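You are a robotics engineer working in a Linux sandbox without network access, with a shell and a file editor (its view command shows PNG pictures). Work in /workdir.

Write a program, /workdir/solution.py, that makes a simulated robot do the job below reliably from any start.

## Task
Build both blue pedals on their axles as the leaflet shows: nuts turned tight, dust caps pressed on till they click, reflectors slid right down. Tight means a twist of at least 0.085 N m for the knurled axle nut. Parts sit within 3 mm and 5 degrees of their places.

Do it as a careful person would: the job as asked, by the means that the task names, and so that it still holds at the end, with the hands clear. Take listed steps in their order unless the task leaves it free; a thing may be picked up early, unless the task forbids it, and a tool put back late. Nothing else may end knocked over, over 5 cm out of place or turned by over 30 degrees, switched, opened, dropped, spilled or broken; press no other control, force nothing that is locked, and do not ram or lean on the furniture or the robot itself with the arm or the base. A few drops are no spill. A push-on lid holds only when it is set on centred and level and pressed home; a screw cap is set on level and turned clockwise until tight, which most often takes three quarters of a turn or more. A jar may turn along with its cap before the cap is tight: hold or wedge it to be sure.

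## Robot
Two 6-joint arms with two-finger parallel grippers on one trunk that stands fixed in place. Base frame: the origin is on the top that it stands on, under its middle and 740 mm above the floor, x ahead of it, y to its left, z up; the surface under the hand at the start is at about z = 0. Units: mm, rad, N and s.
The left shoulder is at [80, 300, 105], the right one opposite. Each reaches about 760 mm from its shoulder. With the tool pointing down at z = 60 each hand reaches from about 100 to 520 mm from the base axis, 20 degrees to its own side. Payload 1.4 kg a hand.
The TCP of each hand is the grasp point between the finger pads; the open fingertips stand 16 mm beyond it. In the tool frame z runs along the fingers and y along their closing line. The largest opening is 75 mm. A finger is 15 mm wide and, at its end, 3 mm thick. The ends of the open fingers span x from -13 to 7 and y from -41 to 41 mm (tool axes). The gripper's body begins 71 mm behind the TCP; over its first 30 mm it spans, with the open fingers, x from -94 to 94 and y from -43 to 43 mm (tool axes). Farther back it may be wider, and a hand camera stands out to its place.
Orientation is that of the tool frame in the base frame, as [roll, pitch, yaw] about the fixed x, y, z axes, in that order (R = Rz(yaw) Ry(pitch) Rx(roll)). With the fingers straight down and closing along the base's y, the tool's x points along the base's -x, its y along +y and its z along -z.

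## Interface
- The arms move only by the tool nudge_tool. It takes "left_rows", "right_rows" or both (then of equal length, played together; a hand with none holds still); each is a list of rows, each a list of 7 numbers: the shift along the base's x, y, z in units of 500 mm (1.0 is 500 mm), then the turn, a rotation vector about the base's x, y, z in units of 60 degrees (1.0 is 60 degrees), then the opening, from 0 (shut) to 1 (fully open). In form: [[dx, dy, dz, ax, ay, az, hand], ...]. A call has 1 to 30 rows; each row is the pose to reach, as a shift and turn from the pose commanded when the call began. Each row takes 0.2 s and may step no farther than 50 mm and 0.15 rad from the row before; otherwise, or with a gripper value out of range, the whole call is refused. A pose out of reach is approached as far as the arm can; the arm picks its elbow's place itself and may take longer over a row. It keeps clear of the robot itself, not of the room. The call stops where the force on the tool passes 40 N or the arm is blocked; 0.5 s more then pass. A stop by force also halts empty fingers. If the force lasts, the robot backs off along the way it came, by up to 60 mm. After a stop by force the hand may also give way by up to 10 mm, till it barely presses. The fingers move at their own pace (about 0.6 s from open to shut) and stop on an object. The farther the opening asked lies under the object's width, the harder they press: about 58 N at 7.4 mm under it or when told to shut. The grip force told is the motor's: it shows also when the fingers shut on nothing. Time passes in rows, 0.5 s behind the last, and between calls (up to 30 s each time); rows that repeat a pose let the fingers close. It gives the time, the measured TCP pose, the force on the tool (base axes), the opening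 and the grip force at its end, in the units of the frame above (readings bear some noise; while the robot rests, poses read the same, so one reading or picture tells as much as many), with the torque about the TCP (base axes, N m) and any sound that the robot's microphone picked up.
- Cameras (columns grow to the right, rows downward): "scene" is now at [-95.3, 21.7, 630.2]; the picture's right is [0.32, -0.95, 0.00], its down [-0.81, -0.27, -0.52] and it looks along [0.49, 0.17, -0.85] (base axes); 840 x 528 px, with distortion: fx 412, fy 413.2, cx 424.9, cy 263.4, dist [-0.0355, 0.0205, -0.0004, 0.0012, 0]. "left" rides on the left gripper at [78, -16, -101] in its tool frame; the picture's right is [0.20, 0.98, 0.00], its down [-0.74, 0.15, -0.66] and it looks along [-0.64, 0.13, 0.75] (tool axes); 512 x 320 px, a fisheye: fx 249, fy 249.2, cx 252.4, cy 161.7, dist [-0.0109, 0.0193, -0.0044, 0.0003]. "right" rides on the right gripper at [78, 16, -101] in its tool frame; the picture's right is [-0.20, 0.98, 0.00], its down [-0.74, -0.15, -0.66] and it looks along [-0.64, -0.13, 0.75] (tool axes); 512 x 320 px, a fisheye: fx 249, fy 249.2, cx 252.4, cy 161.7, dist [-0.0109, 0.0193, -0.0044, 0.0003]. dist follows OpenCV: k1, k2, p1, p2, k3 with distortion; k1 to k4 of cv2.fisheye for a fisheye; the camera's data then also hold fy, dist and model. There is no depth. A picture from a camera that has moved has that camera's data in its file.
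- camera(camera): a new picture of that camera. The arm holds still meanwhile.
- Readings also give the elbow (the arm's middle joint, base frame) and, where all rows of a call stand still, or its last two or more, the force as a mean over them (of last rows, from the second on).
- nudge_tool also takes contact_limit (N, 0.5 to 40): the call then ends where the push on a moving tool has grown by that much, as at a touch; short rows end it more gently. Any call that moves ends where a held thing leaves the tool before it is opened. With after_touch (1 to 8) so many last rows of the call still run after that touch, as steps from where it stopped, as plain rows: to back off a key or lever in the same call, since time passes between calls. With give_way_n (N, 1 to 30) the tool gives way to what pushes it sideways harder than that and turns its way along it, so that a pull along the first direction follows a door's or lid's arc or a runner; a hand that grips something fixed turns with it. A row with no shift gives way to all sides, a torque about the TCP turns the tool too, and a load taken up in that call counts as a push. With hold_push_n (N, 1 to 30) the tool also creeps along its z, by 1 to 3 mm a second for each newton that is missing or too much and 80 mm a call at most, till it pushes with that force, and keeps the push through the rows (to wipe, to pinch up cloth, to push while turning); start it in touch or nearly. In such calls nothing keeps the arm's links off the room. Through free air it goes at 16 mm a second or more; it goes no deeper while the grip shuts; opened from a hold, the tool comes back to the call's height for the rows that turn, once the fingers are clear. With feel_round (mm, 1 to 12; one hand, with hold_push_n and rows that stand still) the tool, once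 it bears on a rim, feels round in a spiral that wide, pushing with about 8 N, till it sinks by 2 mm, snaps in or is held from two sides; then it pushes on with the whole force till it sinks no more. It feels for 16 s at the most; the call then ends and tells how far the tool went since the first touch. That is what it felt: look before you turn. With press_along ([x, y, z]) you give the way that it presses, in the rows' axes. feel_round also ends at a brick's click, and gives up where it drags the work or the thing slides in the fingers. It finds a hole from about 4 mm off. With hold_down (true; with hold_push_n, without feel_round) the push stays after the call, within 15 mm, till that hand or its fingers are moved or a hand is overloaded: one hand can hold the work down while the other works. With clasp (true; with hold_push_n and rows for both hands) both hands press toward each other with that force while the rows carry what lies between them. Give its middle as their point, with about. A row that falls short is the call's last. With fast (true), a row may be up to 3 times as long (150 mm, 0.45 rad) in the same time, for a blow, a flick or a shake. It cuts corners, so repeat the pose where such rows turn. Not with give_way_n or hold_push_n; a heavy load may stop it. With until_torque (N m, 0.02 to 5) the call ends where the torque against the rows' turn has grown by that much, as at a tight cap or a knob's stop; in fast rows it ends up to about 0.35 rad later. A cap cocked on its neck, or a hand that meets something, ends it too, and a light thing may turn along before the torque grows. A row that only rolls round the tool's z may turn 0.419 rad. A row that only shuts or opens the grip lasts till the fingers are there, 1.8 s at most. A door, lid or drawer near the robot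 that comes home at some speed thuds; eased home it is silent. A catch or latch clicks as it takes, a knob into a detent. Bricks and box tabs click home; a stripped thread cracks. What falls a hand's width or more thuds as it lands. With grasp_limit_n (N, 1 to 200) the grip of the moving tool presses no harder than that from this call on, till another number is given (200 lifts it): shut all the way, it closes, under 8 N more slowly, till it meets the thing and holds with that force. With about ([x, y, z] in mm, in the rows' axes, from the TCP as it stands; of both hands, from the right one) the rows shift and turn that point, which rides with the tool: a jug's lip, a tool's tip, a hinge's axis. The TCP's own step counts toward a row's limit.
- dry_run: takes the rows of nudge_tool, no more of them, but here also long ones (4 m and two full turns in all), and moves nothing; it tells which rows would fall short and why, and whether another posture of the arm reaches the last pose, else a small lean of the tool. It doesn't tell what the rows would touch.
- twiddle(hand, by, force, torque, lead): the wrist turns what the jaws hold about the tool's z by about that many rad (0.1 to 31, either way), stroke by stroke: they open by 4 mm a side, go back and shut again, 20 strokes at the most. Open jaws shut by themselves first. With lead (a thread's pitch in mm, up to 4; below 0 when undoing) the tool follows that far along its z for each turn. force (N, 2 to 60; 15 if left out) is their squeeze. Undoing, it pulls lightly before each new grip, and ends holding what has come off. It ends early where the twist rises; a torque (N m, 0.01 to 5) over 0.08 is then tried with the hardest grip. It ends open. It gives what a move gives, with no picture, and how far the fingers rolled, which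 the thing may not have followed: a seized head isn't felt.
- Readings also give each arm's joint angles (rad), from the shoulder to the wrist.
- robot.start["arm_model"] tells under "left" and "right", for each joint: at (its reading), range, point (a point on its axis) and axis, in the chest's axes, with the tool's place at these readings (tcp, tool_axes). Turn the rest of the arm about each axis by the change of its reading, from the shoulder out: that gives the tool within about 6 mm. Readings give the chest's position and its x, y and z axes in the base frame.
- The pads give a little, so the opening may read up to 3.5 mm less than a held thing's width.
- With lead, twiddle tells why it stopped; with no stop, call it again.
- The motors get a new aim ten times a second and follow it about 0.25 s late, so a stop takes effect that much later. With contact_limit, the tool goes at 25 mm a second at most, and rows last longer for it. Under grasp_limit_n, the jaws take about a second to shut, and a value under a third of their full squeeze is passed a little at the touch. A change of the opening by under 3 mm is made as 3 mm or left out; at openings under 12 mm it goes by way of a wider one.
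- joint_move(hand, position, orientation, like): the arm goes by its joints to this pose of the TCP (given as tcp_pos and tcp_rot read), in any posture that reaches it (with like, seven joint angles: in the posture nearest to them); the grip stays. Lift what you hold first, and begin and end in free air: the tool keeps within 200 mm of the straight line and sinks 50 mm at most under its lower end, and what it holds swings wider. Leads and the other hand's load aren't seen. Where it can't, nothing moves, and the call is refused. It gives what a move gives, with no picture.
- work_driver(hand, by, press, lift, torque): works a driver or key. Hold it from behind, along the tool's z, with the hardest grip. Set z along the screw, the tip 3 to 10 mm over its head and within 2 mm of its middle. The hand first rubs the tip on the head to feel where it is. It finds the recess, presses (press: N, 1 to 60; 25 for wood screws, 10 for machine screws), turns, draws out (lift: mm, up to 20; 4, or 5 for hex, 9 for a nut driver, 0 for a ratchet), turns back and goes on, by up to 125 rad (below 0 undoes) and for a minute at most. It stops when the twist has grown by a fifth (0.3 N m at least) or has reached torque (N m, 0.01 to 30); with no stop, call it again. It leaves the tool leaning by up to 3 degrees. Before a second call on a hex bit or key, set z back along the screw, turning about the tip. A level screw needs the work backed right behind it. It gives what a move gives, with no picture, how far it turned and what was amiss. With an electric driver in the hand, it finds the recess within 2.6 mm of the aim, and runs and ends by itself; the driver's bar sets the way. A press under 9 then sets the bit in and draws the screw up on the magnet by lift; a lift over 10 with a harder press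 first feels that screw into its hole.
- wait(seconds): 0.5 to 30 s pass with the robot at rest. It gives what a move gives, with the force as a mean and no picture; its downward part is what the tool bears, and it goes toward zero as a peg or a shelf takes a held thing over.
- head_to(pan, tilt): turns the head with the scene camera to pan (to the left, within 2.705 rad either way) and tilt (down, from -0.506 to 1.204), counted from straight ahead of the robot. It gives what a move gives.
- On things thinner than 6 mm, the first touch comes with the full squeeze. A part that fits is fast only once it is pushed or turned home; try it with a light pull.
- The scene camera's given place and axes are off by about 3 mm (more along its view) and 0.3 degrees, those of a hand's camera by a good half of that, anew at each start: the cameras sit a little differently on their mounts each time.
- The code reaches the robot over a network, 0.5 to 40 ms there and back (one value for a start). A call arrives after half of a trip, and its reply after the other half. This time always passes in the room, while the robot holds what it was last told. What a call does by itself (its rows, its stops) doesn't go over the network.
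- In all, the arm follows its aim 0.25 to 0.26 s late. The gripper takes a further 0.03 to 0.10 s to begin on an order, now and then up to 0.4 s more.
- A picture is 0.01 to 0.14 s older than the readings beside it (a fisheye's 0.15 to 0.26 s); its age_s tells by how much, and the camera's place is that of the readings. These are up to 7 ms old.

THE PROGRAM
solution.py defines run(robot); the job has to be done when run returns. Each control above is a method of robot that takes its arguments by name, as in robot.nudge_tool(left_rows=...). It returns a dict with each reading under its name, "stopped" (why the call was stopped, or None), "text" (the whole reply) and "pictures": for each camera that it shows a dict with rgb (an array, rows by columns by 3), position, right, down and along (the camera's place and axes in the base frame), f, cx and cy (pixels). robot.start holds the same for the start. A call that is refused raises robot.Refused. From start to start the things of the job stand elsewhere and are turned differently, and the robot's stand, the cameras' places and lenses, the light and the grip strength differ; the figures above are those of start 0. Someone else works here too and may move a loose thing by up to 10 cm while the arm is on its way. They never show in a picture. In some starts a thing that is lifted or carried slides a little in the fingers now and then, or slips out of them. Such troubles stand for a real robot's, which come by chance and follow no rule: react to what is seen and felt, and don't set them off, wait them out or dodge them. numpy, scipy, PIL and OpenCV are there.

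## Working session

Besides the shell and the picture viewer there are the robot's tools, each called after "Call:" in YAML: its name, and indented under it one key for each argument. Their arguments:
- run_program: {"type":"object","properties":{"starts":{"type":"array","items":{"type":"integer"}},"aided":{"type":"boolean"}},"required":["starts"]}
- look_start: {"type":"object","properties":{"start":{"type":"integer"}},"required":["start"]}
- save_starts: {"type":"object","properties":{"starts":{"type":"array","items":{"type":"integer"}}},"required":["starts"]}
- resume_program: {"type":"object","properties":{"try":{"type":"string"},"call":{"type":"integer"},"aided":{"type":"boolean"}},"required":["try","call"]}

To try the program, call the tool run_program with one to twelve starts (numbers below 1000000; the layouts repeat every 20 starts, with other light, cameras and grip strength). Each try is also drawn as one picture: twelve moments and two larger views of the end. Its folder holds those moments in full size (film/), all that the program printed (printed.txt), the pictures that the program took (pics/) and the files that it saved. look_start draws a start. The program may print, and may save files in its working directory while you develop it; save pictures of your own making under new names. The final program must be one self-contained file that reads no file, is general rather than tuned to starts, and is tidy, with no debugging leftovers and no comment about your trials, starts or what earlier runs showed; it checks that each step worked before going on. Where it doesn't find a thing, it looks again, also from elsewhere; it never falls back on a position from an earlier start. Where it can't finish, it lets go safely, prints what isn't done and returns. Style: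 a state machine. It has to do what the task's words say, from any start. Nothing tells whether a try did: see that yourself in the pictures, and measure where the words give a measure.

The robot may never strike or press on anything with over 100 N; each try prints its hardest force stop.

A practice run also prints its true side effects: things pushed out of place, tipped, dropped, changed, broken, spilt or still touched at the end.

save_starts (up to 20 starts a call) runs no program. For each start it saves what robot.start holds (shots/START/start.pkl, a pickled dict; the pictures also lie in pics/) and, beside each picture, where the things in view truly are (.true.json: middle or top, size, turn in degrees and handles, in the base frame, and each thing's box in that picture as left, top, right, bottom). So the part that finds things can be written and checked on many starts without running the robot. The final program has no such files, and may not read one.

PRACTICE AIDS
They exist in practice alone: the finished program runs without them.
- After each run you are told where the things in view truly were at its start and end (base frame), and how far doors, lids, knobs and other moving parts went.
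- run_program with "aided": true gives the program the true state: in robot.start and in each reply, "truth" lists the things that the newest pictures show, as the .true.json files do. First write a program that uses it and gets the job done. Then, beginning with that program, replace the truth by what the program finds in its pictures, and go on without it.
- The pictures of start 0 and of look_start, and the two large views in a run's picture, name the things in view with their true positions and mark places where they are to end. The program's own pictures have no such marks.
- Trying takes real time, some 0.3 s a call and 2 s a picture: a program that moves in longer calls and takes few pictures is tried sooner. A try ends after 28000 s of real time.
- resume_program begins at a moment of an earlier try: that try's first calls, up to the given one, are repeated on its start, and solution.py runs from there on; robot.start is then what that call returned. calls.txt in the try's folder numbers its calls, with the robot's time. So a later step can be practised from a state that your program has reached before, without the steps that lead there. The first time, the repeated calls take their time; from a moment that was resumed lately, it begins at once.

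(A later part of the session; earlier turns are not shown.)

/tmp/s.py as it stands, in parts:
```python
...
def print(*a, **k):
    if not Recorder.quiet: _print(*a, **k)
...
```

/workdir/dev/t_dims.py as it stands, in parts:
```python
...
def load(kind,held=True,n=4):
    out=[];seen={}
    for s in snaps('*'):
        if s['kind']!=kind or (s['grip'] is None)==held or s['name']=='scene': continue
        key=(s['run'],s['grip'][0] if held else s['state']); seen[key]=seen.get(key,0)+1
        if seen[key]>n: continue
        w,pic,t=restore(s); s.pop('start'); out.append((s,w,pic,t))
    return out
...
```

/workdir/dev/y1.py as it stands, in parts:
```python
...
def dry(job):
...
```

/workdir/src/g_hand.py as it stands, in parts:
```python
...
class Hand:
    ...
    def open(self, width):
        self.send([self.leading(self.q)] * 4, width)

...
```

View /workdir/v/a.png

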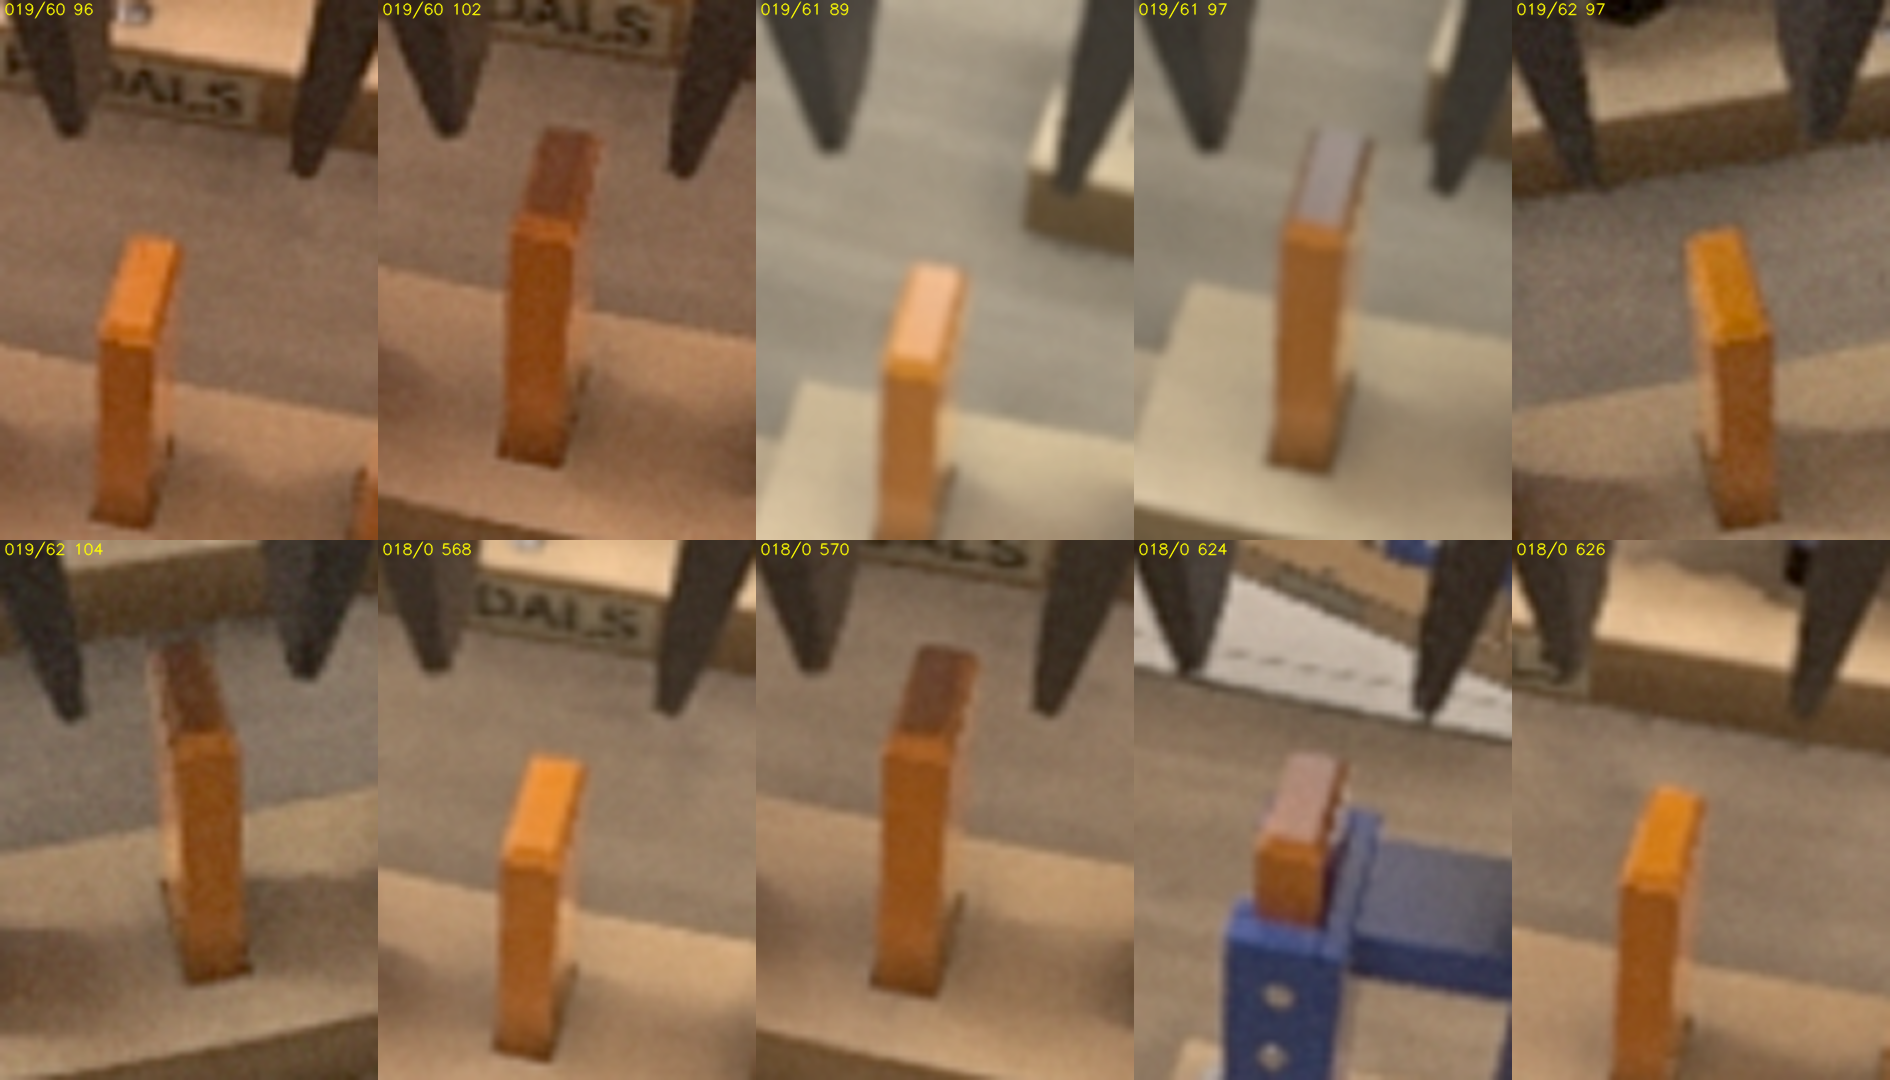

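```bash
cd /workdir && python3 - <<'EOF'
import pickle
out=pickle.load(open('runs/019_start40/dry.pkl','rb'))
seen=set()
for tag,poses,text in out:
    k=''.join(c for c in text if not c.isdigit() and c not in '-.,')[:400]
    if k not in seen: seen.add(k); print(tag,text[:600],'\n')
    if len(seen)>6: break
L=pickle.load(open('runs/019_start40/log.pkl','rb'))
for n,k,r in L:
    if n=='dry_run': print({a:(b if a!='text' else '') for a,b in r.items()}); break
EOF
awk '/approach green/{f=1} f' runs/018_start2/notes.txt | cut -c1-200 | head -60
```

```text
('own', 12, -90, 10, 22) right hand would fall short: row 28, 29, 30 (row 28: the arm would meet the robot's body; short by 8.0 mm and 0.0 rad; no clear posture reaches the last pose from here; it does with the tool turned by [-0.087, 0.506, -0.105] rad about the base axes) 

('own', 12, -90, 10, 85) right hand would fall short: row 2, 29, 30 (row 2: joint 4 at its end (1 is at the shoulder); short by 8.0 mm and 0.209 rad; no clear posture reaches the last pose from here; it does with the tool turned by [-0.052, 0.244, -0.052] rad about the base axes) 

('own', 12, -90, 60, 22) right hand would fall short: row 24, 25, 26, 27, 28, 29, 30 (row 24: the arm would meet the robot's body; short by 3.0 mm and 0.0 rad; no clear posture reaches the last pose from here) 

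('own', 12, -45, 10, 22) right hand would fall short: row 30 (row 30: the arm would meet the robot's body; short by 4.0 mm and 0.0 rad; no clear posture reaches the last pose from here; it does with the tool turned by [-0.209, 0.14, -0.052] rad about the base axes) 

('own', 12, -45, 10, 85) every row is in reach 

('own', 12, 0, 10, 22) right hand would fall short: row 20, 21, 22, 23, 24, 25, 26, 27, 28, 29, 30 (row 20: the arm would meet the robot's body; short by 8.0 mm and 0.0 rad; no clear posture reaches the last pose from here; it does with the tool turned by [-0.419, 0.297, -0.07] rad about the base axes) 

('own', 12, 0, 10, 85) right hand would fall short: row 25, 26, 27, 28, 29, 30 (row 25: the arm would meet the robot's body; short by 10.0 mm and 0.0 rad; no clear posture reaches the last pose from here; it does with the tool turned by [-0.209, 0.157, -0.035] rad about the base axes) 

{'stopped': None, 'text': '', 'right hand would fall short': "row 28, 29, 30 (row 28: the arm would meet the robot's body; short by 8.0 mm and 0.0 rad; no clear posture reaches the last pose from here; it does with the tool turned by [-0.087, 0.506, -0.105] rad about the base axes)", 'truth': [{'name': 'large red bearing', 'centre': [256.0, 127.0, 17.0], 'size': [22.0, 22.0, 8.0], 'yaw': -90.0, 'tilt': 0, 'foot_top_z': [13.0, 21.0]}, {'name': 'pedal body', 'centre': [165.0, 217.0, 39.0], 'size': [87.0, 30.0, 78.0], 'yaw': 153.0, 'tilt': 0, 'foot_top_z': [0.0, 78.0]}, {'name': 'small green bearing', 'centre': [256.0, 182.0, 17.0], 'size': [19.0, 19.0, 7.0], 'yaw': -90.0, 'tilt': 0, 'foot_top_z': [13.0, 20.0]}, {'name': 'pedal reflector', 'centre': [255.0, 71.0, 37.0], 'size': [7.0, 16.0, 64.0], 'yaw': -90.0, 'tilt': 0, 'foot_top_z': [5.0, 69.0]}, {'name': 'pedal reflector', 'centre':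 [255.0, 35.0, 37.0], 'size': [7.0, 16.0, 64.0], 'yaw': -90.0, 'tilt': 0, 'foot_top_z': [5.0, 69.0]}, {'name': 'large red bearing', 'centre': [254.0, -93.0, 17.0], 'size': [22.0, 22.0, 8.0], 'yaw': -90.0, 'tilt': 0, 'foot_top_z': [13.0, 21.0]}, {'name': 'pedal body', 'centre': [258.0, -205.0, 39.0], 'size': [87.0, 30.0, 78.0], 'yaw': 177.0, 'tilt': 0, 'foot_top_z': [0.0, 78.0]}, {'name': 'small green bearing', 'centre': [253.0, -148.0, 17.0], 'size': [19.0, 19.0, 7.0], 'yaw': -90.0, 'tilt': 0, 'foot_top_z': [13.0, 20.0]}, {'name': 'pedal reflector', 'centre': [255.0, -1.0, 37.0], 'size': [7.0, 16.0, 64.0], 'yaw': -90.0, 'tilt': 0, 'foot_top_z': [5.0, 69.0]}, {'name': 'pedal reflector', 'centre': [254.0, -37.0, 37.0], 'size': [7.0, 16.0, 64.0], 'yaw': -90.0, 'tilt': 0, 'foot_top_z': [5.0, 69.0]}, {'name': 'knurled axle nut', 'centre': [448.0, 201.0, 6.0], 'size': [18.0, 18.0, 11.0], 'yaw': 96.0, 'tilt': 0, 'foot_top_z': [0.0, 11.0]}, {'name': 'pedal dust cap', 'centre': [286.0, 262.0, 11.0], 'size': [27.0, 27.0, 21.0], 'yaw': 53.0, 'tilt': 0, 'foot_top_z': [0.0, 21.0]}, {'name': 'knurled axle nut', 'centre': [427.0, -150.0, 6.0], 'size': [18.0, 18.0, 11.0], 'yaw': 131.0, 'tilt': 0, 'foot_top_z': [0.0, 11.0]}, {'name': 'pedal dust cap', 'centre': [476.0, -131.0, 11.0], 'size': [27.0, 27.0, 21.0], 'yaw': 128.0, 'tilt': 0, 'foot_top_z': [0.0, 21.0]}, {'name': 'arbor spacer', 'centre': [315.0, -400.0, 77.0], 'size': [24.0, 24.0, 12.0], 'yaw': -90.0, 'tilt': 0, 'foot_top_z': [71.0, 83.0]}, {'name': 'steel wire wheel', 'centre': [315.0, -400.0, 65.0], 'size': [56.0, 56.0, 12.0], 'yaw': -90.0, 'tilt': 0, 'foot_top_z': [59.0, 71.0]}], 'pictures': {}}
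#175 == approach green left cost 1.4 lean 12 -150 -135 from [219.6  75.3  13. ]
#177    seek green 0.66 at [219.6  75.3  13. ] moved [ 0.  0. -0.] [-0. -0. -0.] true-est [-0.6 -1.3  0.5] tilt 0 est 0.0
#184    seek green 0.63 at [219.6  75.3  13. ] moved [ 0.  0. -0.] [-0. -0.  0.] true-est [-0.6 -1.3  0.5] tilt 0 est 0.0
#184 == grasp 
#185    glide to z 31.1 miss [ 0.5 -0.5  1.8] F [-0.1, -0.1, 1.9] w 32.8
#186    glide to z 31.1 miss [ 0.7 -0.8  0.5] F [0.5, -0.6, 2.3] w 32.8
#188    seek green 0.65 at [219.7  75.1  13. ] moved [ 0.1 -0.2  0.2] [-0.2 -0.1 -0. ] true-est [-0.7 -1.1  0.5] tilt 0 est 0.2
#190    seek green 0.62 at [218.7  76.3  32.8] moved [-0.  0.  0.] [-0.1 -0.1  0. ] true-est [-0.7 -1.4 -0.3] tilt 0 est 0.3
#190 == bring 
#192    seek green 0.56 at [334.4  31.2 145.8] moved [-0.   0.   0.1] [-0.1 -0.1 -0. ] true-est [-0.4 -1.2 -0.3] tilt 0 est 0.6
#192 == align 
#196    seek green 0.55 at [336.   31.7 133.3] moved [-0.   0.   0.1] [-0.1 -0.1 -0. ] true-est [-1.  -1.7  0.2] tilt 1 est 0.3
#205    seek green 0.58 at [335.9  31.3 132.3] moved [-0.   0.   0.1] [-0.1 -0.1 -0. ] true-est [-0.8 -1.3  0.2] tilt 1 est 0.2
#205 == insert 
#206    glide to z 139.4 miss [-0.3  0.1  4.7] F [3.4, -4.8, 2.3] w 17.8
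#207    glide to z 131.4 miss [-0.2  0.2  2.1] F [0.5, 0.9, 2.7] w 17.8
#208    glide to z 132.4 miss [-0.1  0.2  1.5] F [2.3, -2.9, 1.5] w 17.8
#208 == release 
#208    open [0.06, 0.06, 0.01] grip 54.4 17.8
#210 == check 
#211    seek green 0.64 at [335.5  31.  113.2] moved [-0.1 -0.2  0.5] [ 0. -0.  0.] true-est [-0.5 -1.   0.3] tilt 3 est 0.0
#211 == approach green right cost 1.4 lean 12 -75 -60 from [ 223.2 -254.8   13. ]
#214    seek green 0.78 at [ 223.3 -254.8   13. ] moved [0. 0. 0.] [-0. -0.  0.] true-est [-1.3 -1.2  0.5] tilt 0 est 0.0
#223    seek green 0.77 at [ 223.3 -254.8   13. ] moved [-0.  0.  0.] [ 0. -0. -0.] true-est [-1.3 -1.2  0.5] tilt 0 est 0.0
#223 == grasp 
#224    glide to z 31.1 miss [ 1.3  5.6 47.4] F [0.5, 0.7, 1.7] w 33.3
#225    glide to z 31.1 miss [ 0.3  6.6 48.1] F [0.2, 0.4, 2.1] w 33.3
#225    XX Trouble('the fingers met something')
#225 == recover 
#225    open [0.07, 0.14, 0.05] grip 0.1 33.3
#227 == survey 
#231    seek cap 0.93 at [ 426.8 -178.3    0. ] moved [ 0. -0. -0.] [ 0. -0. -0.] true-est [-0.8 -0.7  0.5] tilt 0 est 0.0
#231    seek cap 0.89 at [218.4 202.1  -0. ] moved [0. 0. 0.] [-0. -0.  0.] true-est [-0.4 -1.1  0.5] tilt 0 est 0.0
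#231    seek nut 0.86 at [403.3 -71.8   0. ] moved [0. 0. 0.] [-0. -0.  0.] true-est [-1.3 -1.2  0.5] tilt 0 est 0.0
#231    seek nut 0.87 at [402.3 134.5   0. ] moved [-0. -0. -0.] [ 0. -0. -0.] true-est [-1.3 -1.5  0.5] tilt 0 est 0.0
#231 == approach green right cost 1.4 lean 12 -75 -60 from [ 223.2 -254.9   13. ]
#233    seek green 0.00 at [ 223.2 -254.9   13. ] moved [0. 0. 0.] [0. 0. 0.] true-est [-1.2 -1.1  0.5] tilt 0 est 0.0
#233    XX Trouble('the green is not where it was')
#233 == recover 
#233    open None grip 0.1 33.3
#235 == survey 
#240    seek cap 0.95 at [ 426.9 -178.4    0. ] moved [ 0. -0. -0.] [ 0. -0. -0.] true-est [-0.9 -0.6  0.5] tilt 0 est 0.0
#240    seek cap 0.07 at [218.3 202.    0. ] moved [0. 0. 0.] [0. 0. 0.] true-est [ 207.7 -381.     0.5] tilt 0 est 0.0
#240    seek nut 0.89 at [403.4 -71.8   0. ] moved [-0.  0.  0.] [-0. -0.  0.] true-est [-1.4 -1.2  0.5] tilt 0 est 0.0
#240    seek nut 0.88 at [402.3 134.5   0. ] moved [-0. -0.  0.] [ 0. -0. -0.] true-est [-1.3 -1.5  0.5] tilt 0 est 0.0
#240 == search 
#246    XX Trouble('no free way')
#246 == recover 
#246    open None grip 0.0 33.3
#248 == survey 
#253    seek cap 0.93 at [ 426.8 -178.4    0. ] moved [ 0. -0. -0.] [ 0. -0. -0.] true-est [-0.8 -0.6  0.5] tilt 0 est 0.0
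#253    seek nut 0.90 at [403.3 -71.8   0. ] moved [-0. -0. -0.] [ 0. -0. -0.] true-est [-1.3 -1.2  0.5] tilt 0 est 0.0
#253    seek nut 0.85 at [402.3 134.5   0. ] moved [-0. -0.  0.] [ 0. -0.  0.] true-est [-1.3 -1.5  0.5] tilt 0 est 0.0
#253 == search 
#263 == recover 
#263    open None grip 0.0 32.8
#265 == survey 
#269    seek cap 0.94 at [ 426.8 -178.4    0. ] moved [ 0. -0. -0.] [ 0. -0. -0.] true-est [-0.8 -0.6  0.5] tilt 0 est 0.0
#269    seek nut 0.87 at [403.3 -71.9   0. ] moved [-0.  0.  0.] [-0. -0.  0.] true-est [-1.3 -1.1  0.5] tilt 0 est 0.0
#269    seek nut 0.86 at [402.2 134.4   0. ] moved [-0.  0.  0.] [ 0. -0. -0.] true-est [-1.2 -1.4  0.5] tilt 0 est 0.0
```

```bash
cd /workdir && cat dev/t_plan.py dev/t_find.py; ls data; python3 - <<'EOF'
import pickle,numpy as np
L=pickle.load(open('/workdir/runs/018_start2/log.pkl','rb'))
for i,(n,k,r) in enumerate(L):
    if 'reach' in r.get('text','') or 'meet' in r.get('text',''): print(i,n,r['text'][:500],'\n')
EOF
```

```text
exec(open('/workdir/dev/lib.py').read())
HEIGHTS={"red":(128,62,34),"body":(128,37,37),"green":(128,114,112.7),"nut":(128,126,120),"cap":(131,115,115),"reflector":(101,49,49)}
GRIPS['reflector']=(53.5,7.)
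for S in eval(sys.argv[1]):
    L=pickle.load(open(f'/workdir/data/s{S}/log.pkl','rb')); w=World(L[0]['rep']); H=[Hand(None,w,s) for s in SIDES]
    pic=w.picture('scene',L[9]['rep']['pictures']['scene']); w.clutter=clutter_heights(w,pic); P={}
    for kind in ('body','body','jig','rack','cap','cap','nut','nut'):
        t=find(w,pic,kind); P.setdefault(kind,[]).append(t)
        if kind=='rack':
            for k,pl in RACK_PLACES.items():
                for x,z in pl: P.setdefault(k,[]).append(w.put(Thing(k,SHAPES[k],None),upright(x,0,z),[.4,.4,.02,1e-3,1e-3,.02],t))
    w.clutter=clutter_heights(w,pic); jig=w.pose(P['jig'][0]); print('layout',S,'jig',jig[:2,3].round(),'rack',w.pose(P['rack'][0])[:2,3].round())
    for kind,(entry,low,home) in HEIGHTS.items():
        xs=(-70,70) if kind!='reflector' else (-107.2,-32.8,32.8,107.2); out=[]; t0=time.time()
        for t in P[kind]:
            row=[]
            for x in xs:
                c=[best_transfer([h],t,level(jig@frame((x,0,entry))),(15,low-entry)) for h in H]
                row.append('/'.join('-' if np.isinf(v[0]) else '%.1f@%d'%(v[0],round(deg(v[2]))) for v in c))
            out.append('%s %s'%(w.pose(t)[:2,3].round(),' '.join(row)))
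        print('  ',kind,' | '.join(out))
        for t,x in zip(P[kind],xs): w.put(t,level(jig@frame((x,0,home))),[.1]*6)
from lib import *
import lib
lib.DEBUG=len(sys.argv)>2
ims=[]
for s in eval(sys.argv[1]):
    L=pickle.load(open(f'data/s{s}/log.pkl','rb')); w=World(L[0]['rep']); T=truth(s)
    e=L[9]; pic=w.picture('scene',e['rep']['pictures']['scene']); out=[]; t0=time.time(); w.clutter=clutter_heights(w,pic)
    for kind in('body','body','jig','rack','cap','cap','nut','nut'):
        t=find(w,pic,kind)
        if t is None: out.append(kind+' NONE'); continue
        if kind=='rack':
            for k,pl in RACK_PLACES.items():
                for x,z in pl: w.put(Thing(k,SHAPES[k],None),upright(x,0,z),[.4,.4,.02,1e-3,1e-3,.02],t)
        p=w.pose(t); m=w.fit(pic,[t])[2][0]
        tr=[np.array(u[1:3]) for u in T if u[0]==kind]
        if kind=='rack': tr=[np.mean([u[1:3] for u in T if u[0]=='green'],0)]
        if tr:
            d=min(np.linalg.norm(p[:2,3]-u) for u in tr); out.append('%s %.0f%s m%.2f'%(kind,d,' WRONG' if d>15 else '',m))
        else: out.append('%s %.0f,%.0f@%.0f m%.2f'%(kind,*p[:2,3],deg(yaw_of(p)),m))
    print(s,'%.1fs'%(time.time()-t0),' | '.join(out))
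    ims.append(overlay(w,pic,w.things,2.5,(200,130,600,380)))
sheet(ims[:4],'v/a.png',2,1)
s0
s1
s10
s11
s12
s13
s14
s15
s16
s17
s18
s19
s2
s3
s4
s5
s6
s7
s8
s9
213 nudge_tool time: 452.4
left_tcp_pos: [313.7, 391.6, 217.1]
left_tcp_rot: [-3.142, 0.318, -2.805]
left_force: [3.4, -0.6, 2.3]
left_ft_torque: [0.1, -0.03, 0.03]
left_width: 32.8
left_gripper_force: 0.0
left_joint angles: [-0.347, -0.072, 0.0, 1.515, 1.381, 1.567, -0.009]
left_elbow: [61.0, 300.0, 368.1]
right_tcp_pos: [225.3, -253.0, 78.6]
right_tcp_rot: [3.141, 0.232, -2.811]
right_force: [0.0, -0.5, 1.9]
right_ft_torque: [-0.06, 0.1, -0.04]
right_width: 33.3
right_gripper_force: 0.1
right_joint angles: [ 

215 nudge_tool time: 453.5
left_tcp_pos: [313.7, 391.6, 217.1]
left_tcp_rot: [-3.142, 0.318, -2.805]
left_force: [3.0, 0.3, 2.5]
left_ft_torque: [0.05, -0.06, 0.03]
left_width: 32.8
left_gripper_force: 0.1
left_joint angles: [-0.347, -0.072, 0.0, 1.515, 1.381, 1.567, -0.009]
left_elbow: [61.0, 300.0, 368.1]
right_tcp_pos: [226.1, -252.3, 78.1]
right_tcp_rot: [-3.141, 0.236, -2.812]
right_force: [1.1, -2.1, 2.0]
right_ft_torque: [-0.01, 0.05, -0.06]
right_width: 33.3
right_gripper_force: 0.0
right_joint angles: 

216 nudge_tool time: 455.9
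left_tcp_pos: [313.7, 391.6, 217.1]
left_tcp_rot: [-3.142, 0.318, -2.805]
left_force: [3.1, 0.2, 2.9]
left_mean force: [2.97, -0.19, 2.38]
left_ft_torque: [0.08, -0.05, -0.01]
left_width: 32.8
left_gripper_force: 0.0
left_joint angles: [-0.347, -0.072, 0.0, 1.515, 1.381, 1.567, -0.009]
left_elbow: [61.0, 300.0, 368.1]
right_tcp_pos: [225.1, -250.7, 77.0]
right_tcp_rot: [3.113, 0.237, -2.791]
right_force: [2.3, -2.1, 2.2]
right_mean force: [2.25, -1.54, 2.04]
right_ft_torque: [0.0, 0. 

224 nudge_tool time: 473.1
left_tcp_pos: [313.6, 391.6, 217.1]
left_tcp_rot: [-3.142, 0.318, -2.803]
left_force: [2.9, -0.3, 1.7]
left_ft_torque: [0.08, -0.06, 0.01]
left_width: 32.8
left_gripper_force: 0.1
left_joint angles: [-0.347, -0.072, 0.0, 1.515, 1.381, 1.567, -0.009]
left_elbow: [61.0, 300.0, 368.1]
right_tcp_pos: [223.8, -249.4, 78.7]
right_tcp_rot: [3.113, 0.234, -2.789]
right_force: [0.5, 0.7, 1.7]
right_ft_torque: [0.01, 0.11, 0.02]
right_width: 33.3
right_gripper_force: 0.0
right_joint angles: [0 

228 nudge_tool time: 481.4
left_tcp_pos: [313.6, 391.6, 217.1]
left_tcp_rot: [-3.142, 0.318, -2.803]
left_force: [3.3, 0.1, 2.4]
left_ft_torque: [0.05, -0.06, 0.05]
left_width: 32.8
left_gripper_force: 0.0
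left_joint angles: [-0.347, -0.072, 0.0, 1.515, 1.381, 1.567, -0.009]
left_elbow: [61.0, 300.0, 368.1]
right_tcp_pos: [242.4, -237.8, 228.4]
right_tcp_rot: [3.058, 0.31, -2.742]
right_force: [-2.9, 0.7, -4.6]
right_ft_torque: [-0.02, -0.09, -0.11]
right_width: 33.3
right_gripper_force: 0.2
right_joint angles 

235 nudge_tool time: 495.0
left_tcp_pos: [313.6, 391.6, 217.1]
left_tcp_rot: [-3.142, 0.318, -2.803]
left_force: [3.7, 0.1, 2.2]
left_ft_torque: [0.04, -0.02, 0.04]
left_width: 32.8
left_gripper_force: 0.1
left_joint angles: [-0.347, -0.072, 0.0, 1.515, 1.381, 1.567, -0.009]
left_elbow: [61.0, 300.0, 368.1]
right_tcp_pos: [41.5, 156.0, 108.3]
right_tcp_rot: [2.793, 0.402, -0.998]
right_force: [-1.5, -9.3, -3.7]
right_ft_torque: [0.04, -0.09, -0.06]
right_width: 33.3
right_gripper_force: 0.1
right_joint angles: 

236 nudge_tool time: 495.7
left_tcp_pos: [313.6, 391.6, 217.1]
left_tcp_rot: [-3.142, 0.318, -2.803]
left_force: [2.8, -0.3, 1.8]
left_ft_torque: [0.04, -0.02, 0.02]
left_width: 32.8
left_gripper_force: 0.1
left_joint angles: [-0.347, -0.072, 0.0, 1.515, 1.381, 1.567, -0.009]
left_elbow: [61.0, 300.0, 368.1]
right_tcp_pos: [41.4, 155.7, 108.3]
right_tcp_rot: [2.793, 0.401, -0.996]
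right_force: [-1.8, -7.9, -2.6]
right_ft_torque: [0.03, -0.09, -0.09]
right_width: 33.3
right_gripper_force: 0.0
right_joint angles 

237 nudge_tool time: 497.3
left_tcp_pos: [313.6, 391.6, 217.1]
left_tcp_rot: [-3.142, 0.318, -2.803]
left_force: [3.8, 0.5, 1.8]
left_ft_torque: [0.08, -0.03, 0.03]
left_width: 32.8
left_gripper_force: 0.1
left_joint angles: [-0.347, -0.072, 0.0, 1.515, 1.381, 1.567, -0.009]
left_elbow: [61.0, 300.0, 368.1]
right_tcp_pos: [11.2, 36.1, 110.4]
right_tcp_rot: [2.749, 0.323, -1.435]
right_force: [1.9, 5.5, 2.3]
right_ft_torque: [-0.02, 0.07, 0.05]
right_width: 33.3
right_gripper_force: 0.0
right_joint angles: [1.5 

247 nudge_tool time: 509.3
left_tcp_pos: [313.5, 391.5, 217.1]
left_tcp_rot: [-3.142, 0.318, -2.803]
left_force: [3.5, 0.0, 1.9]
left_ft_torque: [0.04, -0.06, 0.0]
left_width: 32.8
left_gripper_force: 0.1
left_joint angles: [-0.347, -0.072, 0.0, 1.515, 1.382, 1.567, -0.009]
left_elbow: [61.0, 300.0, 368.1]
right_tcp_pos: [47.9, 171.9, 89.9]
right_tcp_rot: [2.835, 0.438, -0.958]
right_force: [-2.5, -9.5, -3.2]
right_ft_torque: [0.05, -0.07, -0.07]
right_width: 33.3
right_gripper_force: 0.0
right_joint angles: [ 

248 nudge_tool time: 510.0
left_tcp_pos: [313.5, 391.5, 217.1]
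left_tcp_rot: [-3.142, 0.318, -2.803]
left_force: [3.2, -0.7, 2.7]
left_ft_torque: [0.07, -0.04, 0.01]
left_width: 32.8
left_gripper_force: 0.0
left_joint angles: [-0.347, -0.072, 0.0, 1.515, 1.382, 1.567, -0.009]
left_elbow: [61.0, 300.0, 368.1]
right_tcp_pos: [47.2, 166.4, 90.1]
right_tcp_rot: [2.82, 0.426, -0.951]
right_force: [-1.5, -10.4, -3.5]
right_ft_torque: [-0.04, -0.1, -0.07]
right_width: 33.3
right_gripper_force: 0.0
right_joint angles: 
```

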